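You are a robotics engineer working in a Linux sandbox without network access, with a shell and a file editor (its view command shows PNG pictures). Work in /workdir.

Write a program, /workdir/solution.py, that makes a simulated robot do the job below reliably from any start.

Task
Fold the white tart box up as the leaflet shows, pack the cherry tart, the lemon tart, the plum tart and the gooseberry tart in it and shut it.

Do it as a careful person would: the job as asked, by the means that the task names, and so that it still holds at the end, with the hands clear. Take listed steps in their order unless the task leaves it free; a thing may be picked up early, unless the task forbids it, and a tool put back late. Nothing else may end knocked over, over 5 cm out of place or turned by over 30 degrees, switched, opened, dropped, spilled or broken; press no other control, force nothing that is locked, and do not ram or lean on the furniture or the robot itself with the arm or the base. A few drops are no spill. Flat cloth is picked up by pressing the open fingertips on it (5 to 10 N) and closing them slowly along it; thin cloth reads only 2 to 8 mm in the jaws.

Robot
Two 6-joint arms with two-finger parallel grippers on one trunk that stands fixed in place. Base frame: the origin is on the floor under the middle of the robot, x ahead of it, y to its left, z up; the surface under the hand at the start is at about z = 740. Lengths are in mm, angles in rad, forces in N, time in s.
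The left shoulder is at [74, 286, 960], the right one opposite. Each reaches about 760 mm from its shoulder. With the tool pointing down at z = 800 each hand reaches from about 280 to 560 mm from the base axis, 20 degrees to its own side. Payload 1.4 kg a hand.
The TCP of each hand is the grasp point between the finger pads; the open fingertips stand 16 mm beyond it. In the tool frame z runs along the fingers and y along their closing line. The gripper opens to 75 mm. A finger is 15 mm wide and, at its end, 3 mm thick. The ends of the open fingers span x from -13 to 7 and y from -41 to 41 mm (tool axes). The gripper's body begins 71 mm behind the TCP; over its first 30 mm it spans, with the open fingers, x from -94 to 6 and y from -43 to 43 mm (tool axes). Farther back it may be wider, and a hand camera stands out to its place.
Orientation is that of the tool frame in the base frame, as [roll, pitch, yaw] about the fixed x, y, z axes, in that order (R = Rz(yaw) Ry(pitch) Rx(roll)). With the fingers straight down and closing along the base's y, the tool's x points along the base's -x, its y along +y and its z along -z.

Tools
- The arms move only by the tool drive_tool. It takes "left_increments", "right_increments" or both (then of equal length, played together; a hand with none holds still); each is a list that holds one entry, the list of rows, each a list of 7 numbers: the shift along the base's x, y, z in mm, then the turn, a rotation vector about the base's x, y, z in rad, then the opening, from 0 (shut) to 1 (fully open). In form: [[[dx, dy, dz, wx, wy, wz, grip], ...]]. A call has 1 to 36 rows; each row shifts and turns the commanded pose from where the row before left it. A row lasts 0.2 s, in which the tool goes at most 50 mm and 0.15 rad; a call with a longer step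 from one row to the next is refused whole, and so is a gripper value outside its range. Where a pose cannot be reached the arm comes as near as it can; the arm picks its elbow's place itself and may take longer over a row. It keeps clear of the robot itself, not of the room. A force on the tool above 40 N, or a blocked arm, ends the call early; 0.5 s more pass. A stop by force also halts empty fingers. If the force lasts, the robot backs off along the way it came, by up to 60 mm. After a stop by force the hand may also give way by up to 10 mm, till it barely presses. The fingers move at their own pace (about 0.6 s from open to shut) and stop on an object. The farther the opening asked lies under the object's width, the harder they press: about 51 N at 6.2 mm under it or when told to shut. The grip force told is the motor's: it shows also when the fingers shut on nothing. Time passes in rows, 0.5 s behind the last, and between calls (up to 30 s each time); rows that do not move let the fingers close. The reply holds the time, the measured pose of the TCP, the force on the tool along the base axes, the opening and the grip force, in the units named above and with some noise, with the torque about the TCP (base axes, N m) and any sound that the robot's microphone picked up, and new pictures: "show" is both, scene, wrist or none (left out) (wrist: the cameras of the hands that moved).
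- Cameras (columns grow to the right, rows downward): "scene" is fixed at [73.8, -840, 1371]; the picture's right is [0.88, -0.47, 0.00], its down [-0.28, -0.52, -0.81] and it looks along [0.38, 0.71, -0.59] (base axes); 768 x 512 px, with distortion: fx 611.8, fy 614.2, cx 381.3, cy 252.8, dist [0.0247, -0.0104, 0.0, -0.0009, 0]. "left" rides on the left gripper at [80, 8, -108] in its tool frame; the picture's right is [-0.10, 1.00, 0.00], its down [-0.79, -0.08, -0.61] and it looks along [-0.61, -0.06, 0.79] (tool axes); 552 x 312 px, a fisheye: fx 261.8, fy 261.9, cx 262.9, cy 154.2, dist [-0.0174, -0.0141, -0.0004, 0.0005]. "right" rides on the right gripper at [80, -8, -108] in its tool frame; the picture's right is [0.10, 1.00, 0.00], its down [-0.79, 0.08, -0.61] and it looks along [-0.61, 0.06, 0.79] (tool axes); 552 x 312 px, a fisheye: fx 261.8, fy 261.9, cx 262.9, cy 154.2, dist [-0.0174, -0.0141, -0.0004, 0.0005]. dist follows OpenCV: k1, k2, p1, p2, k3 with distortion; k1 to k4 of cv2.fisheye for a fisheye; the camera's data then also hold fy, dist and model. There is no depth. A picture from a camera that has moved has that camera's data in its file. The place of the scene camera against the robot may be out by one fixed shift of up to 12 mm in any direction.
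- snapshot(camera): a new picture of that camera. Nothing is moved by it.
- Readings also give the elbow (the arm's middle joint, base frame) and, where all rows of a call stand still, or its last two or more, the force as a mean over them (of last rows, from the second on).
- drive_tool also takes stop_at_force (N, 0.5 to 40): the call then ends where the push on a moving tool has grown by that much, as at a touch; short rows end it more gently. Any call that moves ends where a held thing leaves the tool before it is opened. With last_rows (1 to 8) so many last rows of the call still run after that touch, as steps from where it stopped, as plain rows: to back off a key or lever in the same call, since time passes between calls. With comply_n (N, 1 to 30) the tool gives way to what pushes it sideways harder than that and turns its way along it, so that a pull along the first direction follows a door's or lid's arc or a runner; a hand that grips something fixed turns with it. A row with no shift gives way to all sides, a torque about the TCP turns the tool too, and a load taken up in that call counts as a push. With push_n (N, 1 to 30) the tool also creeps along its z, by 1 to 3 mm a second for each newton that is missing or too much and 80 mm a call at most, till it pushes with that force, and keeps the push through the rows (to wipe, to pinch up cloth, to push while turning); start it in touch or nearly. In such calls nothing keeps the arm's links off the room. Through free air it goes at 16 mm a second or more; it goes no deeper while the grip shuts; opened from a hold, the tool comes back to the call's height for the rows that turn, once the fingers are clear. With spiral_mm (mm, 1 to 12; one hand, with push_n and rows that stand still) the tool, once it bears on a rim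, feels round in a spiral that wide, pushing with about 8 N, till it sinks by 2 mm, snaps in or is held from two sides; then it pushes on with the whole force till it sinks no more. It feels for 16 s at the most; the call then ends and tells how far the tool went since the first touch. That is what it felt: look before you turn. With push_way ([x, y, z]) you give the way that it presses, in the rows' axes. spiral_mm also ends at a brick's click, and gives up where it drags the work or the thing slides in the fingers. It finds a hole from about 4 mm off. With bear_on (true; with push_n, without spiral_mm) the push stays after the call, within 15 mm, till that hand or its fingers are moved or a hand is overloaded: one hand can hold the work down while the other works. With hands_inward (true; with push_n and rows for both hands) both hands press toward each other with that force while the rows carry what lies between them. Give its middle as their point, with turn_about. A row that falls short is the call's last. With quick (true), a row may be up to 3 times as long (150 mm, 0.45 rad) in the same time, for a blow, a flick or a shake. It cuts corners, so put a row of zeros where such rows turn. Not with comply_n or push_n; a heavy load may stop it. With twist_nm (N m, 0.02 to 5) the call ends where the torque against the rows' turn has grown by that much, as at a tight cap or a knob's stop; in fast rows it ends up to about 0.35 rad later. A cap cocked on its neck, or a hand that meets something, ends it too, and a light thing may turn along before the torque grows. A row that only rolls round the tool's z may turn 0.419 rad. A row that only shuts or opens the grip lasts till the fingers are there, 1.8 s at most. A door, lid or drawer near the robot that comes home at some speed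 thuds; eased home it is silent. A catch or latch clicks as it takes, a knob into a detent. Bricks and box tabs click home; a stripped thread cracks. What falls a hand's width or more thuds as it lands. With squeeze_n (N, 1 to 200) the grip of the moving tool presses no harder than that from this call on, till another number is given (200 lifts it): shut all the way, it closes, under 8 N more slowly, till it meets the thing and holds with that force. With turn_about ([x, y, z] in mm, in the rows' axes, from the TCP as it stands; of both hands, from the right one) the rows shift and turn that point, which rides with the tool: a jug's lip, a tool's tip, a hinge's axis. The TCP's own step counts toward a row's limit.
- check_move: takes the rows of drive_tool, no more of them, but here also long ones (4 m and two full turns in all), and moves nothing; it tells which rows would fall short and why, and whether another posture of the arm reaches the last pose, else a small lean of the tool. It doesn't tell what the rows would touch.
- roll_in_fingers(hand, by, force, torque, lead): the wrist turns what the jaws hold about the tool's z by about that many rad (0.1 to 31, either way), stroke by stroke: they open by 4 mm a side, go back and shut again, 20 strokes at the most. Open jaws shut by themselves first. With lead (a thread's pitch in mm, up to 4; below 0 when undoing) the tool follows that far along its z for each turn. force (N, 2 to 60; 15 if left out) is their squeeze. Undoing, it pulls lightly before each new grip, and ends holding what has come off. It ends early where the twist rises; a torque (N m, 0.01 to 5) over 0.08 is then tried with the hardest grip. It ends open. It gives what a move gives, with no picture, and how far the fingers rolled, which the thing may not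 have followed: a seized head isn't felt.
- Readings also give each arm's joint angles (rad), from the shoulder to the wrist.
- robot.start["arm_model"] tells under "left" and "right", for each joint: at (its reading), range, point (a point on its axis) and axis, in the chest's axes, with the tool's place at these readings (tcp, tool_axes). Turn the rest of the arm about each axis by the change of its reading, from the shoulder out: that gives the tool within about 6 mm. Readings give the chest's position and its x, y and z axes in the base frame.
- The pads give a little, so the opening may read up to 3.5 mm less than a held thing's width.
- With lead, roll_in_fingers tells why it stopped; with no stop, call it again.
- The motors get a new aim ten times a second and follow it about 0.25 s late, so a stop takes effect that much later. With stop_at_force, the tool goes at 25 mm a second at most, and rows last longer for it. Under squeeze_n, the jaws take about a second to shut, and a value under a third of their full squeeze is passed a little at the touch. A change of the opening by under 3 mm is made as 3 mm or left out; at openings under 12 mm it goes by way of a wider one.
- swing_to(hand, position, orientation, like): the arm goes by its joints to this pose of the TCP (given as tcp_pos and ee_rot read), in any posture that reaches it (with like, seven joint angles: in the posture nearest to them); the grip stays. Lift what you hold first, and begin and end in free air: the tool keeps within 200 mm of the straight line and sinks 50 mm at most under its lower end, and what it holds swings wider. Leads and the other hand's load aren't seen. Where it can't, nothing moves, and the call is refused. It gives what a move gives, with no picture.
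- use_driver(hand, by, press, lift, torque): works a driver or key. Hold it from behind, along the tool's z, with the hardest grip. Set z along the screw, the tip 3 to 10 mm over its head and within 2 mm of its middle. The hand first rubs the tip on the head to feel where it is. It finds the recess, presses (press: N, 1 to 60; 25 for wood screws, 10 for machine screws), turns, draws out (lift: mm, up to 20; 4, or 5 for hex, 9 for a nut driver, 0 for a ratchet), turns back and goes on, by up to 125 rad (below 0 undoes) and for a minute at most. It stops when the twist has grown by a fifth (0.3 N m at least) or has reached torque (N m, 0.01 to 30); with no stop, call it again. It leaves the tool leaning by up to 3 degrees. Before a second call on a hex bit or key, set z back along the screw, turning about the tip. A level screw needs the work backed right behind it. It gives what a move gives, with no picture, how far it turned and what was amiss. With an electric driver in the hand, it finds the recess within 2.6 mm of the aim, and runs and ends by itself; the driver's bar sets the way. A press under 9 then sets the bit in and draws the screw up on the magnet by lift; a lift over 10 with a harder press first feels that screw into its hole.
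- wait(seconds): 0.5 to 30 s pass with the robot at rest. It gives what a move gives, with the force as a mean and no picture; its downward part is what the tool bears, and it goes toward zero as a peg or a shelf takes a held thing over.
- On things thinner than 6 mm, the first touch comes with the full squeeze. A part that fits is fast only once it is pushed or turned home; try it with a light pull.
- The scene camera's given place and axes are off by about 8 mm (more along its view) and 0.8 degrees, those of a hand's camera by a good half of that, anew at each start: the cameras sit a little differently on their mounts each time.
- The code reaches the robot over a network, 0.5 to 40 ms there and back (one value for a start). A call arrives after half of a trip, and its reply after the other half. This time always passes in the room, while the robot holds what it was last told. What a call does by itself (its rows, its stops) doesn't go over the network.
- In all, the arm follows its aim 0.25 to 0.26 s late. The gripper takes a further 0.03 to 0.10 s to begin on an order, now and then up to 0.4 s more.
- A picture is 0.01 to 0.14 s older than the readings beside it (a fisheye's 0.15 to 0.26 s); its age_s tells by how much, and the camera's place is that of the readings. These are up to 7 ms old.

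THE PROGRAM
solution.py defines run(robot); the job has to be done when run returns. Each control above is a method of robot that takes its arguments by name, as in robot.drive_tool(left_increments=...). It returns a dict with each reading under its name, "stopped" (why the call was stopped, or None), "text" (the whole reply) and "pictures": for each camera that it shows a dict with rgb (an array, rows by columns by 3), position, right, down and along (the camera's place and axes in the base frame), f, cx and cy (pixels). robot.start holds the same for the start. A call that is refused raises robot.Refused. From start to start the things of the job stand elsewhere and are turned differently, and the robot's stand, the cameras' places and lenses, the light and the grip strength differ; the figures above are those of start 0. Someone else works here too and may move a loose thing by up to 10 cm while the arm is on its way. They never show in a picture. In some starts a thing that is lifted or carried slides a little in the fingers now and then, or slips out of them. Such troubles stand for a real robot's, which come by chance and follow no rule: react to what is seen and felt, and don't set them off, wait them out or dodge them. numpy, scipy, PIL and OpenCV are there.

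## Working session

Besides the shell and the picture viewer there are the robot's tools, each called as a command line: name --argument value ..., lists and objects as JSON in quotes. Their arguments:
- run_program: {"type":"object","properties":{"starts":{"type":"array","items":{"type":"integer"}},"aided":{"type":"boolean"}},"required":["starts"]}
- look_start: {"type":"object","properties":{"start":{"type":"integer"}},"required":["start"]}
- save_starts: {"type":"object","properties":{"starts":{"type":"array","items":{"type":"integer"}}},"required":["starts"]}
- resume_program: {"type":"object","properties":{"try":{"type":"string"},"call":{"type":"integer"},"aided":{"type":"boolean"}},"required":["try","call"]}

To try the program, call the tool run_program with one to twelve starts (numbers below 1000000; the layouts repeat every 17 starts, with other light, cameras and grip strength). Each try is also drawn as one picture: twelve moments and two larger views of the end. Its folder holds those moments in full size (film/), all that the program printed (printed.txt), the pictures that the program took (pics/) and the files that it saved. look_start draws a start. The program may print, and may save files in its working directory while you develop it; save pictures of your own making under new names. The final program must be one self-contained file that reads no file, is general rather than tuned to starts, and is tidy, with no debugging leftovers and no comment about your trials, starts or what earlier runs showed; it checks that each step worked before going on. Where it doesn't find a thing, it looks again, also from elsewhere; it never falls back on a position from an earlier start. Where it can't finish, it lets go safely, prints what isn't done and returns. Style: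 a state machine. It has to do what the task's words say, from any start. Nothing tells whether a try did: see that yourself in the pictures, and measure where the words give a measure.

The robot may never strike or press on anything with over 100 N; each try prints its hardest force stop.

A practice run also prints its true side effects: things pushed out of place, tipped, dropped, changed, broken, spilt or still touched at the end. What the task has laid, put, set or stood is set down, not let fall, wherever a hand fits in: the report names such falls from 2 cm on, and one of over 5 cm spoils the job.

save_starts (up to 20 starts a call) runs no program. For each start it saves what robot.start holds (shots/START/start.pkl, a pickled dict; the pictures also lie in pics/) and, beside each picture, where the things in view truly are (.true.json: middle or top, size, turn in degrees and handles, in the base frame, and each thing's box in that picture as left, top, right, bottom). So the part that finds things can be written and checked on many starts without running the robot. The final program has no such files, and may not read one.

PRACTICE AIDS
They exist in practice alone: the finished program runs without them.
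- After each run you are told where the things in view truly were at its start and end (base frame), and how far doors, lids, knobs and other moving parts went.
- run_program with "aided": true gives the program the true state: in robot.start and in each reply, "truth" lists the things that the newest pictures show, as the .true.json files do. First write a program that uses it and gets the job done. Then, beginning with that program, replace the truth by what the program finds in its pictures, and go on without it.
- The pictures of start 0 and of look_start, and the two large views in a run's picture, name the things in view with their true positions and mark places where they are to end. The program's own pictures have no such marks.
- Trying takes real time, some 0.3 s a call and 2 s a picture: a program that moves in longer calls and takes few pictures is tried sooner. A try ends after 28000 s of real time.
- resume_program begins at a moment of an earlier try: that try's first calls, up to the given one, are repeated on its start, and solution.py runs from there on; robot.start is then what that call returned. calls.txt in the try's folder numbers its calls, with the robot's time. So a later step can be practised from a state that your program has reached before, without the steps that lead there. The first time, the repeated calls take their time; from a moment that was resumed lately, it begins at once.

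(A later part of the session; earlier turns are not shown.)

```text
truly, parts that move: white tart box right front ear turns from 90 (shut) to 0 (open) degrees: -0 at the start, -1.7 to 152 on the way, 89.4 at the end; white tart box right back ear turns from 90 (shut) to 0 (open) degrees: 0 at the start, -1.7 to 151.6 on the way, 89.9 at the end; white tart box right lid wing turns from 90 (shut) to 0 (open) degrees: 0 at the start, 0 to 0 on the way, 0 at the end; white tart box front wall turns from 90 (shut) to 0 (open) degrees: -0 at the start, -1.1 to 90.1 on the way, 49.1 at the end; white tart box right side turns from 90 (shut) to 0 (open) degrees: -0 at the start, -0 to 135.2 on the way, 77.7 at the end; white tart box wall top turns from 90 (shut) to 0 (open) degrees: -0 at the start, -0.5 to 14.6 on the way, 3.1 at the end; white tart box inner wall turns from 90 (shut) to 0 (open) degrees: -0 at the start, -0 to 143.1 on the way, 29 at the end; white tart box back wall turns from 90 (shut) to 0 (open) degrees: -0 at the start, -0.7 to 4.8 on the way, 0 at the end
Stopped: could not lock the front wall. Not done: lock the front wall, fold the far wing, fold the near wing, fold the flap, crease the back wall, raise the lid, pack the tarts, shut the lid, press the lid home.

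start 3: the program ran to its end; ended at 1621 s after 814 calls; force stops 0; side effects: gk tart2 was dropped, not set down; plum tart was let fall 9 cm into its place; picture: runs/080_start3/film.png
truly, at the start (base frame, mm): white tart box middle [397.0, -11.0, 741.0], turned 150.0 degrees; cherry tart middle [326.0, 274.0, 750.0], turned 111.0 degrees; white tart box inside top [396.0, -13.0, 743.0], turned 150.0 degrees; lemon tart middle [484.0, 353.0, 750.0], turned 47.0 degrees; plum tart middle [375.0, -460.0, 750.0], turned 68.0 degrees; gooseberry tart middle [444.0, -302.0, 750.0], turned -10.0 degrees; white tart box right front ear middle [361.0, 140.0, 741.0], turned to -0.0 degrees (shut 90.0, open 0.0); white tart box right side middle [304.0, 43.0, 741.0], turned to 0.0 degrees (shut 90.0, open 0.0); white tart box lid middle [285.0, -200.0, 741.0], turned to 0.0 degrees (shut 90.0, open 0.0); white tart box back wall middle [340.0, -108.0, 741.0], turned to -0.0 degrees (shut 90.0, open 0.0); white tart box front wall middle [454.0, 86.0, 741.0], turned to -0.0 degrees (shut 90.0, open 0.0); white tart box right lid wing middle [200.0, -154.0, 741.0], turned to 0.0 degrees (shut 90.0, open 0.0); white tart box wall top middle [468.0, 111.0, 741.0], turned to -0.0 degrees (shut 90.0, open 0.0); white tart box right back ear middle [248.0, -53.0, 741.0], turned to 0.0 degrees (shut 90.0, open 0.0); white tart box left lid wing middle [367.0, -252.0, 741.0], turned to 0.0 degrees (shut 90.0, open 0.0); white tart box inner wall middle [483.0, 135.0, 741.0], turned to -0.0 degrees (shut 90.0, open 0.0)
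truly, at the end (base frame, mm): white tart box middle [388.0, -5.0, 741.0], turned 175.0 degrees; white tart box wall top middle [395.0, 79.0, 793.0], turned to 77.9 degrees (shut 90.0, open 0.0); white tart box front wall middle [396.0, 82.0, 767.0], turned to 89.6 degrees (shut 90.0, open 0.0); white tart box inner wall middle [395.0, 75.0, 769.0], turned to 101.1 degrees (shut 90.0, open 0.0); white tart box lid flap middle [395.0, 70.0, 772.0], turned to 87.4 degrees (shut 90.0, open 0.0); white tart box back wall middle [380.0, -92.0, 767.0], turned to 87.5 degrees (shut 90.0, open 0.0); white tart box right side middle [306.0, 3.0, 767.0], turned to 89.2 degrees (shut 90.0, open 0.0); white tart box right lid wing middle [310.0, -1.0, 773.0], turned to 87.8 degrees (shut 90.0, open 0.0); white tart box lid middle [387.0, -12.0, 793.0], turned to 92.3 degrees (shut 90.0, open 0.0)
truly, parts that move: white tart box right front ear turns from 90 (shut) to 0 (open) degrees: -0 at the start, -0 to 151.3 on the way, 89.6 at the end; white tart box right side turns from 90 (shut) to 0 (open) degrees: 0 at the start, 0 to 130.9 on the way, 89.2 at the end; white tart box lid turns from 90 (shut) to 0 (open) degrees: 0 at the start, -4.8 to 92.3 on the way, 92.3 at the end; white tart box back wall turns from 90 (shut) to 0 (open) degrees: -0 at the start, -0.6 to 90.5 on the way, 87.5 at the end; white tart box front wall turns from 90 (shut) to 0 (open) degrees: -0 at the start, -0 to 90.8 on the way, 89.6 at the end; white tart box right lid wing turns from 90 (shut) to 0 (open) degrees: 0 at the start, 0 to 155 on the way, 87.8 at the end; white tart box wall top turns from 90 (shut) to 0 (open) degrees: -0 at the start, -0.1 to 80 on the way, 77.9 at the end;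 white tart box right back ear turns from 90 (shut) to 0 (open) degrees: 0 at the start, 0 to 151.3 on the way, 89.6 at the end
The box is folded, packed and shut.

start 4: the program ran to its end; ended at 1833 s after 941 calls; force stops 0; side effects: none; picture: runs/080_start4/film.png
truly, at the start (base frame, mm): white tart box middle [512.0, 156.0, 741.0], turned 170.0 degrees; cherry tart middle [384.0, 476.0, 750.0], turned -158.0 degrees; white tart box inside top [512.0, 154.0, 743.0], turned 170.0 degrees; lemon tart middle [701.0, 379.0, 750.0], turned 97.0 degrees; plum tart middle [406.0, -256.0, 750.0], turned 76.0 degrees; gooseberry tart middle [349.0, -337.0, 750.0], turned -92.0 degrees; white tart box right front ear middle [427.0, 285.0, 741.0], turned to -0.0 degrees (shut 90.0, open 0.0); white tart box right lid wing middle [378.0, -46.0, 741.0], turned to 0.0 degrees (shut 90.0, open 0.0); white tart box right side middle [407.0, 175.0, 741.0], turned to -0.0 degrees (shut 90.0, open 0.0); white tart box right back ear middle [388.0, 65.0, 741.0], turned to 0.0 degrees (shut 90.0, open 0.0); white tart box front wall middle [532.0, 266.0, 741.0], turned to -0.0 degrees (shut 90.0, open 0.0); white tart box wall top middle [537.0, 295.0, 741.0], turned to -0.0 degrees (shut 90.0, open 0.0); white tart box inner wall middle [542.0, 323.0, 741.0], turned to -0.0 degrees (shut 90.0, open 0.0); white tart box lid middle [474.0, -60.0, 741.0], turned to 0.0 degrees (shut 90.0, open 0.0); white tart box lid flap middle [456.0, -161.0, 741.0], turned to 0.0 degrees (shut 90.0, open 0.0); white tart box back wall middle [493.0, 45.0, 741.0], turned to -0.0 degrees (shut 90.0, open 0.0)
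truly, at the end (base frame, mm): white tart box middle [390.0, 31.0, 741.0], turned -174.0 degrees; white tart box wall top middle [381.0, 114.0, 793.0], turned to 78.4 degrees (shut 90.0, open 0.0); white tart box front wall middle [380.0, 117.0, 767.0], turned to 89.6 degrees (shut 90.0, open 0.0); white tart box inner wall middle [381.0, 110.0, 769.0], turned to 100.6 degrees (shut 90.0, open 0.0); white tart box lid flap middle [381.0, 106.0, 772.0], turned to 87.5 degrees (shut 90.0, open 0.0); white tart box right back ear middle [346.0, -58.0, 767.0], turned to 89.4 degrees (shut 90.0, open 0.0); white tart box back wall middle [399.0, -56.0, 767.0], turned to 87.5 degrees (shut 90.0, open 0.0); white tart box right side middle [308.0, 22.0, 767.0], turned to 89.2 degrees (shut 90.0, open 0.0); white tart box right lid wing middle [313.0, 19.0, 773.0], turned to 87.8 degrees (shut 90.0, open 0.0); white tart box lid middle [390.0, 24.0, 793.0], turned to 92.2 degrees (shut 90.0, open 0.0)
truly, parts that move: white tart box right front ear turns from 90 (shut) to 0 (open) degrees: -0 at the start, -0.6 to 150.8 on the way, 89.6 at the end; white tart box right lid wing turns from 90 (shut) to 0 (open) degrees: 0 at the start, 0 to 143.5 on the way, 87.8 at the end; white tart box right side turns from 90 (shut) to 0 (open) degrees: -0 at the start, -0 to 134.5 on the way, 89.2 at the end; white tart box right back ear turns from 90 (shut) to 0 (open) degrees: 0 at the start, -0.6 to 151.7 on the way, 89.4 at the end; white tart box front wall turns from 90 (shut) to 0 (open) degrees: -0 at the start, -1 to 91.2 on the way, 89.6 at the end; white tart box wall top turns from 90 (shut) to 0 (open) degrees: -0 at the start, -1.1 to 80.4 on the way, 78.4 at the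 end; white tart box inner wall turns from 90 (shut) to 0 (open) degrees: -0 at the start, -0 to 141.2 on the way, 100.6 at the end; white tart box lid turns from 90 (shut) to 0 (open) degrees: 0 at the start, -6.2 to 92.2 on the way, 92.2 at the end
The box is folded, packed and shut.

start 5: the program ran to its end; ended at 1303 s after 670 calls; force stops 1, the hardest at 40 N; side effects: none; picture: runs/080_start5/film.png
truly, at the start (base frame, mm): white tart box middle [480.0, -38.0, 741.0], turned -174.0 degrees; cherry tart middle [453.0, 383.0, 750.0], turned -130.0 degrees; white tart box inside top [480.0, -40.0, 743.0], turned -174.0 degrees; lemon tart middle [583.0, 246.0, 750.0], turned 121.0 degrees; plum tart middle [340.0, -350.0, 750.0], turned 123.0 degrees; gooseberry tart middle [588.0, -476.0, 750.0], turned -50.0 degrees; white tart box right front ear middle [362.0, 64.0, 741.0], turned to -0.0 degrees (shut 90.0, open 0.0); white tart box inner wall middle [463.0, 131.0, 741.0], turned to -0.0 degrees (shut 90.0, open 0.0); white tart box wall top middle [466.0, 102.0, 741.0], turned to -0.0 degrees (shut 90.0, open 0.0); white tart box front wall middle [469.0, 74.0, 741.0], turned to -0.0 degrees (shut 90.0, open 0.0); white tart box right back ear middle [384.0, -160.0, 741.0], turned to 0.0 degrees (shut 90.0, open 0.0); white tart box right side middle [373.0, -48.0, 741.0], turned to -0.0 degrees (shut 90.0, open 0.0); white tart box right lid wing middle [405.0, -269.0, 741.0], turned to 0.0 degrees (shut 90.0, open 0.0); white tart box back wall middle [491.0, -150.0, 741.0], turned to -0.0 degrees (shut 90.0, open 0.0); white tart box left front ear middle [575.0, 84.0, 741.0], turned to -0.0 degrees (shut 90.0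, open 0.0); white tart box lid middle [501.0, -256.0, 741.0], turned to 0.0 degrees (shut 90.0, open 0.0)
truly, at the end (base frame, mm): white tart box middle [364.0, -13.0, 742.0], turned -179.0 degrees; cherry tart middle [453.0, 383.0, 750.0], turned -130.0 degrees; white tart box inside top [364.0, -14.0, 743.0], turned -179.0 degrees; lemon tart middle [583.0, 246.0, 750.0], turned 121.0 degrees; plum tart middle [377.0, -446.0, 750.0], turned 111.0 degrees; gooseberry tart middle [588.0, -476.0, 750.0], turned -50.0 degrees; white tart box lid flap middle [369.0, -334.0, 742.0], turned to 0.0 degrees (shut 90.0, open 0.0); white tart box right lid wing middle [271.0, -237.0, 742.0], turned to 0.0 degrees (shut 90.0, open 0.0); white tart box lid middle [368.0, -232.0, 741.0], turned to -0.0 degrees (shut 90.0, open 0.0); white tart box left lid wing middle [465.0, -234.0, 742.0], turned to 0.2 degrees (shut 90.0, open 0.0); white tart box wall top middle [362.0, 105.0, 786.0], turned to 24.5 degrees (shut 90.0, open 0.0); white tart box inner wall middle [362.0, 84.0, 801.0], turned to 73.7 degrees (shut 90.0, open 0.0); white tart box right back ear middle [305.0, -97.0, 774.0], turned to 89.2 degrees (shut 90.0, open 0.0); white tart box front wall middle [362.0, 89.0, 762.0], turned to 53.4 degrees (shut 90.0, open 0.0); white tart box back wall middle [366.0, -125.0, 741.0], turned to -0.0 degrees (shut 90.0, open 0.0); white tart box right front ear middle [303.0, 69.0, 774.0], turned to 91.2 degrees (shut 90.0, open 0.0)
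truly, parts that move: white tart box right front ear turns from 90 (shut) to 0 (open) degrees: -0 at the start, -0 to 152.3 on the way, 91.2 at the end; white tart box inner wall turns from 90 (shut) to 0 (open) degrees: -0 at the start, -0 to 127.4 on the way, 73.7 at the end; white tart box wall top turns from 90 (shut) to 0 (open) degrees: -0 at the start, -0.1 to 44.5 on the way, 24.5 at the end; white tart box front wall turns from 90 (shut) to 0 (open) degrees: -0 at the start, -0.9 to 93.1 on the way, 53.4 at the end; white tart box right back ear turns from 90 (shut) to 0 (open) degrees: 0 at the start, 0 to 150.9 on the way, 89.2 at the end; white tart box right side turns from 90 (shut) to 0 (open) degrees: -0 at the start, -0 to 131.6 on the way, 74.7 at the end; white tart box right lid wing turns from 90 (shut) to 0 (open) degrees: 0 at the start, 0 to 0 on the way, 0 at the end; white tart box back wall turns from 90 (shut) to 0 (open) degrees: -0 at the start, -0.8 to 0.6 on the way, -0 at the end
Stopped: could not lock the front wall. Not done: lock the front wall, fold the far wing, fold the near wing, fold the flap, crease the back wall, raise the lid, pack the tarts, shut the lid, press the lid home.

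start 6: the program ran to its end; ended at 421 s after 320 calls; force stops 0; side effects: none; picture: runs/080_start6/film.png
truly, at the start (base frame, mm): white tart box middle [347.0, 43.0, 741.0], turned 174.0 degrees; cherry tart middle [350.0, 306.0, 750.0], turned 8.0 degrees; white tart box inside top [347.0, 41.0, 743.0], turned 174.0 degrees; lemon tart middle [482.0, 314.0, 750.0], turned -10.0 degrees; plum tart middle [283.0, -355.0, 750.0], turned 31.0 degrees; gooseberry tart middle [433.0, -400.0, 750.0], turned -162.0 degrees; white tart box front wall middle [358.0, 155.0, 741.0], turned to -0.0 degrees (shut 90.0, open 0.0); white tart box right front ear middle [252.0, 166.0, 741.0], turned to -0.0 degrees (shut 90.0, open 0.0); white tart box wall top middle [361.0, 183.0, 741.0], turned to -0.0 degrees (shut 90.0, open 0.0); white tart box right side middle [241.0, 54.0, 741.0], turned to -0.0 degrees (shut 90.0, open 0.0); white tart box inner wall middle [364.0, 212.0, 741.0], turned to -0.0 degrees (shut 90.0, open 0.0); white tart box left front ear middle [465.0, 144.0, 741.0], turned to -0.0 degrees (shut 90.0, open 0.0); white tart box lid middle [325.0, -175.0, 741.0], turned to 0.0 degrees (shut 90.0, open 0.0); white tart box left side middle [454.0, 32.0, 741.0], turned to -0.0 degrees (shut 90.0, open 0.0); white tart box back wall middle [336.0, -69.0, 741.0], turned to -0.0 degrees (shut 90.0, open 0.0); white tart box right lid wing middle [228.0, -169.0, 741.0], turned to 0.0 degrees (shut 90.0, open 0.0)
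truly, at the end (base frame, mm): white tart box middle [354.0, 5.0, 741.0], turned 179.0 degrees; cherry tart middle [350.0, 306.0, 750.0], turned 8.0 degrees; white tart box inside top [354.0, 4.0, 743.0], turned 179.0 degrees; lemon tart middle [482.0, 314.0, 750.0], turned -10.0 degrees; plum tart middle [336.0, -522.0, 750.0], turned 58.0 degrees; gooseberry tart middle [433.0, -400.0, 750.0], turned -162.0 degrees; white tart box lid flap middle [349.0, -316.0, 742.0], turned to 0.0 degrees (shut 90.0, open 0.0); white tart box right lid wing middle [254.0, -216.0, 742.0], turned to 0.0 degrees (shut 90.0, open 0.0); white tart box lid middle [351.0, -214.0, 741.0], turned to -0.0 degrees (shut 90.0, open 0.0); white tart box inner wall middle [357.0, 175.0, 742.0], turned to -0.0 degrees (shut 90.0, open 0.0); white tart box left lid wing middle [447.0, -219.0, 742.0], turned to 0.0 degrees (shut 90.0, open 0.0); white tart box wall top middle [356.0, 146.0, 742.0], turned to -0.0 degrees (shut 90.0, open 0.0); white tart box right front ear middle [249.0, 120.0, 742.0], turned to 0.0 degrees (shut 90.0, open 0.0); white tart box front wall middle [356.0, 118.0, 742.0], turned to 0.0 degrees (shut 90.0, open 0.0); white tart box left front ear middle [442.0, 116.0, 767.0], turned to -0.1 degrees (shut 90.0, open 0.0); white tart box right back ear middle [245.0, -105.0, 742.0], turned to 0.1 degrees (shut 90.0, open 0.0)
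truly, parts that move: white tart box front wall turns from 90 (shut) to 0 (open) degrees: -0 at the start, -0 to 0.1 on the way, 0 at the end; white tart box right front ear turns from 90 (shut) to 0 (open) degrees: -0 at the start, -0 to -0 on the way, 0 at the end; white tart box wall top turns from 90 (shut) to 0 (open) degrees: -0 at the start, -0 to -0 on the way, -0 at the end; white tart box right side turns from 90 (shut) to 0 (open) degrees: -0 at the start, -0 to -0 on the way, 0 at the end; white tart box inner wall turns from 90 (shut) to 0 (open) degrees: -0 at the start, -0 to -0 on the way, -0 at the end; white tart box left front ear turns from 90 (shut) to 0 (open) degrees: -0 at the start, -0.1 to -0 on the way, -0.1 at the end; white tart box lid turns from 90 (shut) to 0 (open) degrees: 0 at the start, 0 to 0 on the way, -0 at the end; white tart box left side turns from 90 (shut) to 0 (open) degrees: -0 at the start, -0 to 134.1 on the way, 79.7 at the end
Stopped: could not raise the near side. Not done: raise the near side, fold in the far back ear, fold in the far front ear, fold in the near back ear, fold in the near front ear, crease the inner wall, raise the front wall, lock the front wall, fold the far wing, fold the near wing, fold the flap, crease the back wall, raise the lid, pack the tarts, shut the lid, press the lid home.

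start 8: the program ran to its end; ended at 326 s after 291 calls; force stops 0; side effects: none; picture: runs/080_start8/film.png
truly, at the start (base frame, mm): white tart box middle [358.0, -24.0, 741.0], turned 150.0 degrees; cherry tart middle [227.0, 286.0, 750.0], turned 148.0 degrees; white tart box inside top [357.0, -25.0, 743.0], turned 150.0 degrees; lemon tart middle [513.0, 181.0, 750.0], turned -129.0 degrees; plum tart middle [320.0, -409.0, 750.0], turned -8.0 degrees; gooseberry tart middle [402.0, -350.0, 750.0], turned -74.0 degrees; white tart box left lid wing middle [330.0, -265.0, 741.0], turned to 0.0 degrees (shut 90.0, open 0.0); white tart box right side middle [265.0, 30.0, 741.0], turned to -0.0 degrees (shut 90.0, open 0.0); white tart box right front ear middle [322.0, 127.0, 741.0], turned to -0.0 degrees (shut 90.0, open 0.0); white tart box left back ear middle [395.0, -174.0, 741.0], turned to 0.0 degrees (shut 90.0, open 0.0); white tart box lid middle [248.0, -214.0, 741.0], turned to 0.0 degrees (shut 90.0, open 0.0); white tart box back wall middle [302.0, -121.0, 741.0], turned to -0.0 degrees (shut 90.0, open 0.0); white tart box front wall middle [414.0, 73.0, 741.0], turned to -0.0 degrees (shut 90.0, open 0.0); white tart box lid flap middle [197.0, -302.0, 741.0], turned to 0.0 degrees (shut 90.0, open 0.0); white tart box right back ear middle [209.0, -67.0, 741.0], turned to 0.0 degrees (shut 90.0, open 0.0); white tart box wall top middle [429.0, 98.0, 741.0], turned to -0.0 degrees (shut 90.0, open 0.0)
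truly, at the end (base frame, mm): white tart box middle [358.0, -24.0, 741.0], turned 150.0 degrees; cherry tart middle [227.0, 286.0, 750.0], turned 148.0 degrees; white tart box inside top [357.0, -25.0, 743.0], turned 150.0 degrees; lemon tart middle [513.0, 181.0, 750.0], turned -129.0 degrees; plum tart middle [320.0, -409.0, 750.0], turned -8.0 degrees; gooseberry tart middle [402.0, -350.0, 750.0], turned -74.0 degrees; white tart box lid flap middle [197.0, -302.0, 741.0], turned to 0.0 degrees (shut 90.0, open 0.0); white tart box left lid wing middle [330.0, -265.0, 741.0], turned to 0.0 degrees (shut 90.0, open 0.0); white tart box lid middle [248.0, -214.0, 741.0], turned to 0.0 degrees (shut 90.0, open 0.0); white tart box left back ear middle [395.0, -174.0, 741.0], turned to 0.0 degrees (shut 90.0, open 0.0); white tart box right lid wing middle [163.0, -168.0, 741.0], turned to 0.0 degrees (shut 90.0, open 0.0); white tart box right front ear middle [322.0, 127.0, 741.0], turned to -0.0 degrees (shut 90.0, open 0.0); white tart box back wall middle [302.0, -121.0, 741.0], turned to -0.0 degrees (shut 90.0, open 0.0); white tart box inner wall middle [443.0, 123.0, 741.0], turned to -0.0 degrees (shut 90.0, open 0.0); white tart box wall top middle [429.0, 98.0, 741.0], turned to -0.0 degrees (shut 90.0, open 0.0); white tart box front wall middle [414.0, 73.0, 741.0], turned to -0.0 degrees (shut 90.0, open 0.0)
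truly, parts that move: white tart box left lid wing turns from 90 (shut) to 0 (open) degrees: 0 at the start, 0 to 0 on the way, 0 at the end; white tart box right side turns from 90 (shut) to 0 (open) degrees: -0 at the start, -0 to -0 on the way, -0 at the end; white tart box right front ear turns from 90 (shut) to 0 (open) degrees: -0 at the start, -0 to -0 on the way, -0 at the end; white tart box left back ear turns from 90 (shut) to 0 (open) degrees: 0 at the start, 0 to 0 on the way, 0 at the end; white tart box lid turns from 90 (shut) to 0 (open) degrees: 0 at the start, 0 to 0 on the way, 0 at the end; white tart box back wall turns from 90 (shut) to 0 (open) degrees: -0 at the start, -0 to -0 on the way, -0 at the end; white tart box front wall turns from 90 (shut) to 0 (open) degrees: -0 at the start, -0 to -0 on the way, -0 at the end; white tart box lid flap turns from 90 (shut) to 0 (open) degrees: 0 at the start, 0 to 0 on the way, 0 at the end
Stopped: could not find the tarts. Not done: raise a side, raise the far side, raise the near side, fold in the far back ear, fold in the far front ear, fold in the near back ear, fold in the near front ear, crease the inner wall, raise the front wall, lock the front wall, fold the far wing, fold the near wing, fold the flap, crease the back wall, raise the lid, pack the tarts, shut the lid, press the lid home.

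start 10: the program ran to its end; ended at 1774 s after 859 calls; force stops 0; side effects: none; picture: runs/080_start10/film.png
truly, at the start (base frame, mm): white tart box middle [470.0, -90.0, 741.0], turned -160.0 degrees; cherry tart middle [412.0, 238.0, 750.0], turned 17.0 degrees; white tart box inside top [470.0, -92.0, 743.0], turned -160.0 degrees; lemon tart middle [570.0, 330.0, 750.0], turned -44.0 degrees; plum tart middle [409.0, -449.0, 750.0], turned -56.0 degrees; gooseberry tart middle [722.0, -441.0, 750.0], turned -77.0 degrees; white tart box right back ear middle [407.0, -232.0, 741.0], turned to 0.0 degrees (shut 90.0, open 0.0); white tart box right front ear middle [331.0, -21.0, 741.0], turned to -0.0 degrees (shut 90.0, open 0.0); white tart box right side middle [369.0, -127.0, 741.0], turned to 0.0 degrees (shut 90.0, open 0.0); white tart box inner wall middle [412.0, 69.0, 741.0], turned to -0.0 degrees (shut 90.0, open 0.0); white tart box wall top middle [422.0, 43.0, 741.0], turned to -0.0 degrees (shut 90.0, open 0.0); white tart box front wall middle [431.0, 16.0, 741.0], turned to -0.0 degrees (shut 90.0, open 0.0); white tart box right lid wing middle [454.0, -332.0, 741.0], turned to 0.0 degrees (shut 90.0, open 0.0); white tart box back wall middle [508.0, -196.0, 741.0], turned to -0.0 degrees (shut 90.0, open 0.0); white tart box lid middle [544.0, -296.0, 741.0], turned to 0.0 degrees (shut 90.0, open 0.0); white tart box left front ear middle [532.0, 52.0, 741.0], turned to -0.0 degrees (shut 90.0, open 0.0)
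truly, at the end (base frame, mm): white tart box middle [388.0, -36.0, 741.0], turned 179.0 degrees; cherry tart middle [412.0, 238.0, 750.0], turned 17.0 degrees; white tart box inside top [388.0, -37.0, 743.0], turned 179.0 degrees; lemon tart middle [570.0, 330.0, 750.0], turned -44.0 degrees; plum tart middle [409.0, -449.0, 750.0], turned -56.0 degrees; gooseberry tart middle [722.0, -441.0, 750.0], turned -77.0 degrees; white tart box lid flap middle [384.0, -338.0, 811.0], turned to 52.4 degrees (shut 90.0, open 0.0); white tart box right lid wing middle [307.0, -249.0, 790.0], turned to 86.9 degrees (shut 90.0, open 0.0); white tart box lid middle [385.0, -252.0, 771.0], turned to 6.2 degrees (shut 90.0, open 0.0); white tart box left lid wing middle [462.0, -251.0, 791.0], turned to 91.5 degrees (shut 90.0, open 0.0); white tart box right back ear middle [329.0, -118.0, 771.0], turned to 90.3 degrees (shut 90.0, open 0.0); white tart box back wall middle [386.0, -148.0, 745.0], turned to 8.8 degrees (shut 90.0, open 0.0); white tart box wall top middle [389.0, 82.0, 785.0], turned to 36.4 degrees (shut 90.0, open 0.0); white tart box inner wall middle [389.0, 58.0, 796.0], turned to 75.0 degrees (shut 90.0, open 0.0); white tart box left back ear middle [444.0, -120.0, 771.0], turned to 90.0 degrees (shut 90.0, open 0.0); white tart box front wall middle [389.0, 67.0, 762.0], turned to 52.0 degrees (shut 90.0, open 0.0)
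truly, parts that move: white tart box right back ear turns from 90 (shut) to 0 (open) degrees: 0 at the start, 0 to 152.4 on the way, 90.3 at the end; white tart box right front ear turns from 90 (shut) to 0 (open) degrees: -0 at the start, -0.1 to 152.4 on the way, 91.3 at the end; white tart box right side turns from 90 (shut) to 0 (open) degrees: 0 at the start, 0 to 134.1 on the way, 80.2 at the end; white tart box inner wall turns from 90 (shut) to 0 (open) degrees: -0 at the start, -0 to 133.1 on the way, 75 at the end; white tart box wall top turns from 90 (shut) to 0 (open) degrees: -0 at the start, -0.1 to 75.4 on the way, 36.4 at the end; white tart box front wall turns from 90 (shut) to 0 (open) degrees: -0 at the start, -0 to 92.3 on the way, 52 at the end; white tart box right lid wing turns from 90 (shut) to 0 (open) degrees: 0 at the start, 0 to 149.4 on the way, 86.9 at the end; white tart box back wall turns from 90 (shut) to 0 (open) degrees: -0 at the start, -1 to 11.5 on the way, 8.8 at the end
Stopped: the carton is not to be seen. Not done: raise the lid, pack the tarts, shut the lid, press the lid home.

start 12: the program ran to its end; ended at 1239 s after 644 calls; force stops 0; side effects: none; picture: runs/080_start12/film.png
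truly, at the start (base frame, mm): white tart box middle [521.0, 157.0, 741.0], turned -160.0 degrees; cherry tart middle [339.0, 308.0, 750.0], turned -178.0 degrees; white tart box inside top [521.0, 156.0, 743.0], turned -160.0 degrees; lemon tart middle [546.0, 456.0, 750.0], turned 28.0 degrees; plum tart middle [461.0, -209.0, 750.0], turned -110.0 degrees; gooseberry tart middle [603.0, -246.0, 750.0], turned -129.0 degrees; white tart box right front ear middle [381.0, 225.0, 741.0], turned to -0.0 degrees (shut 90.0, open 0.0); white tart box right side middle [420.0, 120.0, 741.0], turned to -0.0 degrees (shut 90.0, open 0.0); white tart box front wall middle [482.0, 263.0, 741.0], turned to -0.0 degrees (shut 90.0, open 0.0); white tart box wall top middle [472.0, 290.0, 741.0], turned to -0.0 degrees (shut 90.0, open 0.0); white tart box inner wall middle [462.0, 316.0, 741.0], turned to -0.0 degrees (shut 90.0, open 0.0); white tart box right back ear middle [459.0, 15.0, 741.0], turned to 0.0 degrees (shut 90.0, open 0.0); white tart box left front ear middle [582.0, 300.0, 741.0], turned to -0.0 degrees (shut 90.0, open 0.0); white tart box back wall middle [560.0, 52.0, 741.0], turned to -0.0 degrees (shut 90.0, open 0.0); white tart box left side middle [621.0, 195.0, 741.0], turned to -0.0 degrees (shut 90.0, open 0.0); white tart box right lid wing middle [507.0, -85.0, 741.0], turned to 0.0 degrees (shut 90.0, open 0.0)
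truly, at the end (base frame, mm): white tart box middle [369.0, -12.0, 742.0], turned 179.0 degrees; cherry tart middle [339.0, 308.0, 750.0], turned -178.0 degrees; white tart box inside top [369.0, -14.0, 743.0], turned 179.0 degrees; lemon tart middle [546.0, 456.0, 750.0], turned 28.0 degrees; plum tart middle [510.0, -381.0, 750.0], turned -135.0 degrees; gooseberry tart middle [624.0, -310.0, 750.0], turned -137.0 degrees; white tart box lid flap middle [365.0, -334.0, 742.0], turned to 0.0 degrees (shut 90.0, open 0.0); white tart box right lid wing middle [269.0, -233.0, 742.0], turned to 0.0 degrees (shut 90.0, open 0.0); white tart box lid middle [366.0, -231.0, 741.0], turned to -0.0 degrees (shut 90.0, open 0.0); white tart box left lid wing middle [463.0, -236.0, 742.0], turned to 0.0 degrees (shut 90.0, open 0.0); white tart box wall top middle [371.0, 121.0, 769.0], turned to 36.0 degrees (shut 90.0, open 0.0); white tart box inner wall middle [370.0, 102.0, 787.0], turned to 80.3 degrees (shut 90.0, open 0.0); white tart box right back ear middle [309.0, -94.0, 773.0], turned to 90.5 degrees (shut 90.0, open 0.0); white tart box back wall middle [367.0, -124.0, 742.0], turned to 0.0 degrees (shut 90.0, open 0.0); white tart box front wall middle [370.0, 97.0, 754.0], turned to 28.7 degrees (shut 90.0, open 0.0); white tart box right front ear middle [312.0, 72.0, 773.0], turned to 90.9 degrees (shut 90.0, open 0.0)
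truly, parts that move: white tart box right front ear turns from 90 (shut) to 0 (open) degrees: -0 at the start, -6.6 to 152.3 on the way, 90.9 at the end; white tart box right side turns from 90 (shut) to 0 (open) degrees: -0 at the start, -0 to 137.8 on the way, 77.6 at the end; white tart box front wall turns from 90 (shut) to 0 (open) degrees: -0 at the start, -0.3 to 91.6 on the way, 28.7 at the end; white tart box wall top turns from 90 (shut) to 0 (open) degrees: -0 at the start, -1 to 69.2 on the way, 36 at the end; white tart box inner wall turns from 90 (shut) to 0 (open) degrees: -0 at the start, -0 to 142.6 on the way, 80.3 at the end; white tart box right back ear turns from 90 (shut) to 0 (open) degrees: 0 at the start, -6.6 to 152.2 on the way, 90.5 at the end; white tart box left front ear turns from 90 (shut) to 0 (open) degrees: -0 at the start, -3.1 to 151.7 on the way, 91.4 at the end; white tart box back wall turns from 90 (shut) to 0 (open) degrees: -0 at the start, -2 to 0.5 on the way, 0 at the end
Stopped: could not lock the front wall. Not done: lock the front wall, fold the far wing, fold the near wing, fold the flap, crease the back wall, raise the lid, pack the tarts, shut the lid, press the lid home.

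start 15: the program ran to its end; ended at 2102 s after 1276 calls; force stops 1, the hardest at 40 N; side effects: none; picture: runs/080_start15/film.png
truly, at the start (base frame, mm): white tart box middle [340.0, 121.0, 741.0], turned 165.0 degrees; cherry tart middle [421.0, 389.0, 750.0], turned 89.0 degrees; white tart box inside top [339.0, 119.0, 743.0], turned 165.0 degrees; lemon tart middle [333.0, 401.0, 750.0], turned 114.0 degrees; plum tart middle [515.0, -316.0, 750.0], turned -91.0 degrees; gooseberry tart middle [324.0, -411.0, 750.0], turned -37.0 degrees; white tart box right side middle [236.0, 148.0, 741.0], turned to -0.0 degrees (shut 90.0, open 0.0); white tart box right front ear middle [265.0, 256.0, 741.0], turned to -0.0 degrees (shut 90.0, open 0.0); white tart box front wall middle [368.0, 229.0, 741.0], turned to -0.0 degrees (shut 90.0, open 0.0); white tart box wall top middle [375.0, 257.0, 741.0], turned to -0.0 degrees (shut 90.0, open 0.0); white tart box inner wall middle [382.0, 285.0, 741.0], turned to -0.0 degrees (shut 90.0, open 0.0); white tart box right back ear middle [208.0, 39.0, 741.0], turned to 0.0 degrees (shut 90.0, open 0.0); white tart box back wall middle [312.0, 12.0, 741.0], turned to -0.0 degrees (shut 90.0, open 0.0); white tart box left side middle [444.0, 94.0, 741.0], turned to -0.0 degrees (shut 90.0, open 0.0); white tart box left front ear middle [472.0, 203.0, 741.0], turned to -0.0 degrees (shut 90.0, open 0.0); white tart box left back ear middle [415.0, -14.0, 741.0], turned to 0.0 degrees (shut 90.0, open 0.0)
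truly, at the end (base frame, mm): white tart box middle [373.0, 18.0, 741.0], turned -179.0 degrees; cherry tart middle [408.0, -19.0, 753.0], turned 32.0 degrees; white tart box inside top [373.0, 16.0, 743.0], turned -179.0 degrees; lemon tart middle [540.0, 475.0, 750.0], turned -56.0 degrees; plum tart middle [347.0, -20.0, 753.0], turned -57.0 degrees; gooseberry tart middle [324.0, -411.0, 750.0], turned -37.0 degrees; white tart box lid flap middle [378.0, -172.0, 941.0], turned to 52.1 degrees (shut 90.0, open 0.0); white tart box right lid wing middle [298.0, -129.0, 861.0], turned to 82.5 degrees (shut 90.0, open 0.0); white tart box lid middle [377.0, -143.0, 849.0], turned to 18.2 degrees (shut 90.0, open 0.0); white tart box left lid wing middle [454.0, -125.0, 862.0], turned to 89.8 degrees (shut 90.0, open 0.0); white tart box wall top middle [371.0, 102.0, 793.0], turned to 81.1 degrees (shut 90.0, open 0.0); white tart box right front ear middle [319.0, 100.0, 768.0], turned to 89.6 degrees (shut 90.0, open 0.0); white tart box front wall middle [371.0, 105.0, 767.0], turned to 89.5 degrees (shut 90.0, open 0.0); white tart box inner wall middle [371.0, 98.0, 768.0], turned to 97.9 degrees (shut 90.0, open 0.0); white tart box back wall middle [376.0, -87.0, 759.0], turned to 44.2 degrees (shut 90.0, open 0.0); white tart box right back ear middle [322.0, -66.0, 768.0], turned to 90.1 degrees (shut 90.0, open 0.0)
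truly, parts that move: white tart box right side turns from 90 (shut) to 0 (open) degrees: -0 at the start, -0 to 134.6 on the way, 88.8 at the end; white tart box right front ear turns from 90 (shut) to 0 (open) degrees: -0 at the start, -0.8 to 152 on the way, 89.6 at the end; white tart box front wall turns from 90 (shut) to 0 (open) degrees: -0 at the start, -0.5 to 91 on the way, 89.5 at the end; white tart box wall top turns from 90 (shut) to 0 (open) degrees: -0 at the start, -0.1 to 82.4 on the way, 81.1 at the end; white tart box inner wall turns from 90 (shut) to 0 (open) degrees: -0 at the start, -0 to 128.4 on the way, 97.9 at the end; white tart box right back ear turns from 90 (shut) to 0 (open) degrees: 0 at the start, -0.8 to 151.6 on the way, 90.1 at the end; white tart box back wall turns from 90 (shut) to 0 (open) degrees: -0 at the start, -0.5 to 44.4 on the way, 44.2 at the end; white tart box left side turns from 90 (shut) to 0 (open) degrees: -0 at the start, -0 to 135.5 on the way, 88.7 at the end
Stopped: could not pack the tarts. Not done: pack the tarts, shut the lid, press the lid home.

start 16: the program ran to its end; ended at 1326 s after 741 calls; force stops 1, the hardest at 40 N; side effects: none; picture: runs/080_start16/film.png
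truly, at the start (base frame, mm): white tart box middle [396.0, 222.0, 741.0], turned 165.0 degrees; cherry tart middle [537.0, 492.0, 750.0], turned 75.0 degrees; white tart box inside top [395.0, 220.0, 743.0], turned 165.0 degrees; lemon tart middle [290.0, 438.0, 750.0], turned 157.0 degrees; plum tart middle [393.0, -265.0, 750.0], turned 60.0 degrees; gooseberry tart middle [598.0, -164.0, 750.0], turned -82.0 degrees; white tart box right side middle [292.0, 250.0, 741.0], turned to -0.0 degrees (shut 90.0, open 0.0); white tart box right front ear middle [322.0, 359.0, 741.0], turned to -0.0 degrees (shut 90.0, open 0.0); white tart box right back ear middle [263.0, 143.0, 741.0], turned to 0.0 degrees (shut 90.0, open 0.0); white tart box front wall middle [425.0, 330.0, 741.0], turned to -0.0 degrees (shut 90.0, open 0.0); white tart box back wall middle [366.0, 114.0, 741.0], turned to -0.0 degrees (shut 90.0, open 0.0); white tart box wall top middle [433.0, 358.0, 741.0], turned to -0.0 degrees (shut 90.0, open 0.0); white tart box inner wall middle [440.0, 386.0, 741.0], turned to -0.0 degrees (shut 90.0, open 0.0); white tart box left side middle [499.0, 194.0, 741.0], turned to -0.0 degrees (shut 90.0, open 0.0); white tart box lid flap middle [311.0, -88.0, 741.0], turned to 0.0 degrees (shut 90.0, open 0.0); white tart box right lid wing middle [243.0, 33.0, 741.0], turned to 0.0 degrees (shut 90.0, open 0.0)
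truly, at the end (base frame, mm): white tart box middle [383.0, 15.0, 742.0], turned -179.0 degrees; cherry tart middle [537.0, 492.0, 750.0], turned 75.0 degrees; white tart box inside top [383.0, 13.0, 743.0], turned -179.0 degrees; lemon tart middle [290.0, 438.0, 750.0], turned 157.0 degrees; plum tart middle [405.0, -467.0, 750.0], turned 25.0 degrees; gooseberry tart middle [598.0, -164.0, 750.0], turned -82.0 degrees; white tart box lid flap middle [388.0, -307.0, 742.0], turned to 0.3 degrees (shut 90.0, open 0.0); white tart box right lid wing middle [290.0, -209.0, 742.0], turned to 0.2 degrees (shut 90.0, open 0.0); white tart box lid middle [387.0, -204.0, 741.0], turned to 0.0 degrees (shut 90.0, open 0.0); white tart box inner wall middle [382.0, 132.0, 792.0], turned to 77.0 degrees (shut 90.0, open 0.0); white tart box wall top middle [381.0, 147.0, 771.0], turned to 24.4 degrees (shut 90.0, open 0.0); white tart box left lid wing middle [484.0, -206.0, 742.0], turned to 0.1 degrees (shut 90.0, open 0.0); white tart box right front ear middle [323.0, 98.0, 773.0], turned to 87.5 degrees (shut 90.0, open 0.0); white tart box front wall middle [382.0, 123.0, 755.0], turned to 30.9 degrees (shut 90.0, open 0.0); white tart box right back ear middle [325.0, -69.0, 773.0], turned to 89.8 degrees (shut 90.0, open 0.0); white tart box back wall middle [385.0, -97.0, 742.0], turned to -0.0 degrees (shut 90.0, open 0.0)
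truly, parts that move: white tart box right side turns from 90 (shut) to 0 (open) degrees: -0 at the start, -0 to 127.9 on the way, 76.1 at the end; white tart box right front ear turns from 90 (shut) to 0 (open) degrees: -0 at the start, -0 to 151.8 on the way, 87.5 at the end; white tart box right back ear turns from 90 (shut) to 0 (open) degrees: 0 at the start, 0 to 151.3 on the way, 89.8 at the end; white tart box front wall turns from 90 (shut) to 0 (open) degrees: -0 at the start, -0.7 to 93 on the way, 30.9 at the end; white tart box back wall turns from 90 (shut) to 0 (open) degrees: -0 at the start, -2.1 to 0.5 on the way, -0 at the end; white tart box wall top turns from 90 (shut) to 0 (open) degrees: -0 at the start, -0.1 to 46.2 on the way, 24.4 at the end; white tart box inner wall turns from 90 (shut) to 0 (open) degrees: -0 at the start, -0 to 131.5 on the way, 77 at the end; white tart box left side turns from 90 (shut) to 0 (open) degrees: -0 at the start, -0 to 136.4 on the way, 79.6 at the end
Stopped: could not lock the front wall. Not done: lock the front wall, fold the far wing, fold the near wing, fold the flap, crease the back wall, raise the lid, pack the tarts, shut the lid, press the lid home.
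```

```bash
cd /workdir/w; python lg.py 080
```

```text
080_start0 find S1*4 MOVE FS*4 NS*2 ear*4 in*5 fr lock REFIND MOVE lock*5 MOVE lock minq 0.51
   [lock] #313 l FAIL0.43 d(-2 +12 +2.2) ri=1/8
   [lock] #313 l FAIL0.40 d(-13 +21 +6.2) ri=1/8
   [lock] UPSET in look < lock_front < advance
   [lock] #377 >> row 2 (left hand): the held thing left the tool
   [lock] #384 l q0.58/0.72/0.76/0.71/0.76/0.71/0.76 d(-5 +11 +1.5) fr=52/49 ri=19/40! in=80/60!
   [lock] #389 r q0.74 d(-5 +11 +1.6) ri=19/39! in=80/59!
   ... 19 more
    Stopped: could not lock the front wall. 
080_start1 find S1*5 MOVE*2 REFIND FS*6 NS*2 ear*4 in*5 fr REFIND MOVE fr REFIND fr REFIND fr lock REFIND lock REFIND MOVE lock FW*4 NW*5 fl*4 ba REFIND ba lid pack*4 shut press*2 minq 0.54
   [S1] #86 >> row 23 (left hand): the held thing left the tool
   [MOVE] #140 l FAIL0.42 d(-7 +7 +1.0)
   [MOVE] #140 l FAIL0.42 d(-7 -13 +1.0)
   [MOVE] UPSET in look < move_carton < advance
   [FS] #189 >> row 23 (left hand): the arm was blocked
   [fr] #371 l FAIL0.40 d(-6 +6 +0.5)
   ... 17 more
    [('C', '(33 25 z12)'), ('L', '(36 -42 z12)'), ('P', '(-32 -41 z12)'), ('G', '(-31 26 z12)')]
    The box is folded, packed and shut.
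080_start2 find S1*4 MOVE*3 FS*4 NS*2 ear*4 in*5 MOVE fr*2 lock*2 MOVE lock REFIND lock REFIND lock REFIND MOVE lock REFIND lock minq 0.51
   [in] #300 >> row 17 (left hand): the held thing left the tool
   [in] #340 l q0.65 d(+1 -1 -1.3) ri=4/10 in=85/77!
   [MOVE] #344 l q0.72 d(+5 -1 -1.0) ri=4/10 in=85/77!
   [MOVE] #356 l q0.53 d(-1 -2 +0.2) ri=4/10 in=85/77!
   [fr] #363 r q0.87 d(+1 +1 -0.3) in=85/78!
   [fr] #379 l q0.72 d(+2 -0 -0.9) fr=28/6! ri=2/11! in=69/80! NBE=90/89
   ... 45 more
    Stopped: could not lock the front wall. 
080_start3 find S1*4 MOVE*2 FS*6 NS ear*4 in*3 MOVE in*3 fr lock FW*4 NW*4 fl*6 ba lid pack*3 REFIND PUT pack REFIND PUT pack shut press*2 minq 0.49
   [FS] #168 >> row 21 (left hand): the held thing left the tool
   [in] UPSET in look < crease < advance
   [FW] #431 >> row 15 (right hand): the held thing left the tool
   [pack] #681 r FAIL0.45 d(+2 +14 +1.6) li=14/0!
   [pack] #681 r FAIL0.44 d(+1 +4 -2.4) li=14/0!
   [pack] UPSET in look < set_down < move_tart < pack
   ... 14 more
    [('C', '(-32 -38 z12)'), ('L', '(27 23 z12)'), ('P', '(33 -41 z12)'), ('G', '(-34 25 z12)')]
    The box is folded, packed and shut.
080_start4 find S1*14 MOVE*3 FS*5 NS*2 ear*4 in*4 fr lock FW*5 NW*4 fl*4 ba lid pack*4 TARTS pack*2 shut press*2 minq 0.53
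   [FW] #527 >> row 15 (right hand): the arm was blocked 
   [FW] #541 >> row 21 (right hand): the arm was blocked 
   [pack] #783 >> row 2 (left hand): the held thing left the tool
   [pack] UPSET in check_grip < set_down < move_tart < pack
    [('C', '(-34 -37 z12)'), ('L', '(36 24 z12)'), ('P', '(-30 25 z12)'), ('G', '(33 -39 z12)')]
    The box is folded, packed and shut.
080_start5 find S1*6 MOVE*2 FS*6 NS*2 ear*4 in*5 MOVE fr lock*3 REFIND lock REFIND lock*3 minq 0.52
   [S1] #91 >> row 17 (left hand): the force on the tool passed its limit at 40 N (the readings are from after the stop)
   [lock] #504 l q0.45/0.65/0.65/0.67/0.67/0.66/0.67 d(+1 +12 +1.5) ri=25/46! in=74/55!
   [lock] #509 r q0.76 d(-0 +12 +1.7) ri=25/46! in=74/54! FS=80/81
   [lock] #515 l FAIL0.46 d(-1 +12 +1.7) ri=25/46! in=74/54!
   [lock] #515 l FAIL0.45 d(-11 +12 +1.7) ri=25/46! in=74/54!
   [lock] UPSET in look < lock_front < advance
   ... 14 more
    Stopped: could not lock the front wall. 
080_start6 find S1*4 MOVE*2 FS NS*19 minq 0.56
   [NS] #133 >>  left hand out of reach, approached as far as the arm can: row 9 (row 9: the arm would meet the robot's body; short by 4.0
   [NS] #141 >>  left hand out of reach, approached as far as the arm can: row 9 (row 9: the arm would meet the robot's body; short by 3.0
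   [NS] #152 >>  left hand out of reach, approached as far as the arm can: row 9 (row 9: the arm would meet the robot's body; short by 4.0
   [NS] #164 >>  left hand out of reach, approached as far as the arm can: row 11 (row 11: the arm would meet the robot's body; short by 4
   [NS] #173 >>  left hand out of reach, approached as far as the arm can: row 8 (row 8: the arm would meet the robot's body; short by 4.0
   [NS] #183 >>  left hand out of reach, approached as far as the arm can: row 8 (row 8: the arm would meet the robot's body; short by 3.0
   ... 12 more
     the inner wall, raise the front wall, lock the front wall, fold the far wing, fold the near wing, fold the flap, crease the back wall, raise the lid, pack the tarts, shut the lid, press the lid home.
080_start8 find TARTS*10 minq 0.67
     the inner wall, raise the front wall, lock the front wall, fold the far wing, fold the near wing, fold the flap, crease the back wall, raise the lid, pack the tarts, shut the lid, press the lid home.
080_start10 find S1*6 MOVE FS*4 NS*2 ear*4 in*5 MOVE REFIND fr*2 REFIND fr lock*2 REFIND lock*2 FW*4 NW*4 fl*6 ba REFIND ba lid MOVE REFIND MOVE REFIND lid*2 REFIND lid REFIND lid REFIND minq 0.35
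   [find] #28 l FAIL0.05 d(-14 +3 +1.3)
   [MOVE] #317 l FAIL0.50 d(-17 +11 +2.0)
   [MOVE] #317 l FAIL0.50 d(-17 +1 +2.0)
   [MOVE] UPSET in look < move_carton < advance
   [fr] #346 l q0.74 d(-19 +11 +1.9) fr=28/18! ri=2/3 in=61/72!
   [fr] #353 r q0.72 d(-18 +12 +1.8) fr=28/18! in=61/72!
   ... 87 more
    []
    Stopped: the carton is not to be seen. 
080_start12 find S1*5 MOVE*3 FS*5 NS ear*4 in*5 fr MOVE REFIND lock*3 REFIND lock*2 REFIND lock*2 minq 0.52
   [FS] #190 >> row 23 (left hand): the held thing left the tool
   [MOVE] #377 l FAIL0.42 d(-7 +5 +1.0)
   [MOVE] #377 l FAIL0.42 d(-7 -5 +1.0)
   [MOVE] UPSET in look < move_carton < advance
   [lock] #432 l q0.59/0.77/0.81/0.76/0.80/0.78/0.80 d(-8 +1 +0.7) fr=52/49 ri=19/38! in=84/64! NS=82/77 NFE=88/90 FFE=88/91
   [lock] #437 r q0.78 d(-7 +0 +0.8) ri=19/38! in=84/64!
   ... 20 more
    Stopped: could not lock the front wall. 
080_start15 find S1*5 MOVE FS*6 NS ear*4 in*5 fr lock FW*6 NW*6 fl*5 ba lid pack*25 minq 0.52
   [lock] #357 l q0.75/0.47/0.46/0.47/0.43/0.79/0.75 d(-2 -16 -0.4) fr=90/84 ri=78/11! in=101/84! NS=89/77! FS=89/82
   [FW] #364 r q0.73 d(-2 -14 -0.8) NS=89/77!
   [FW] #374 r q0.70 d(-3 -12 -0.5) NS=89/77!
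   [FW] #381 r q0.72 d(-1 -10 -1.1) NS=89/77!
   [FW] #388 r q0.72 d(-0 -10 -1.2) NS=89/77! FW=16/18
   [FW] #395 >> row 13 (right hand): the force on the tool passed its limit at 40 N (the readings are from after the stop)
   ... 22 more
    [('C', '(34 -36 z12)'), ('P', '(-27 -36 z12)')]
    Stopped: could not pack the tarts. 
080_start16 find S1*5 MOVE*2 FS*6 NS ear*4 in*5 fr lock*3 MOVE*2 lock*3 MOVE lock minq 0.52
   [lock] #393 >> row 2 (left hand): the held thing left the tool
   [lock] #457 l q0.59/0.79/0.84/0.79/0.84/0.79/0.84 d(-2 -10 -2.0) ri=24/40! in=74/59! NW=?/3
   [lock] #464 r q0.85 d(-2 -9 -2.0) ri=24/39! in=74/61!
   [lock] #470 l q0.56 d(-2 -9 -2.1) ri=24/40! in=74/59!
   [lock] #510 l FAIL0.33/0.18/0.17/0.38/0.40/0.37/0.38 d(-21 +44 -5.1) fr=25/51! ri=24/40! in=77/59! NFE=84/91 FFE=82/90!
   [lock] #510 l q0.51/0.73/0.74/0.71/0.75/0.71/0.58 d(-5 -8 -1.0) fr=25/24 ri=24/41! in=77/60! NFE=84/89 FFE=82/89
   ... 22 more
    Stopped: could not lock the front wall. 
```

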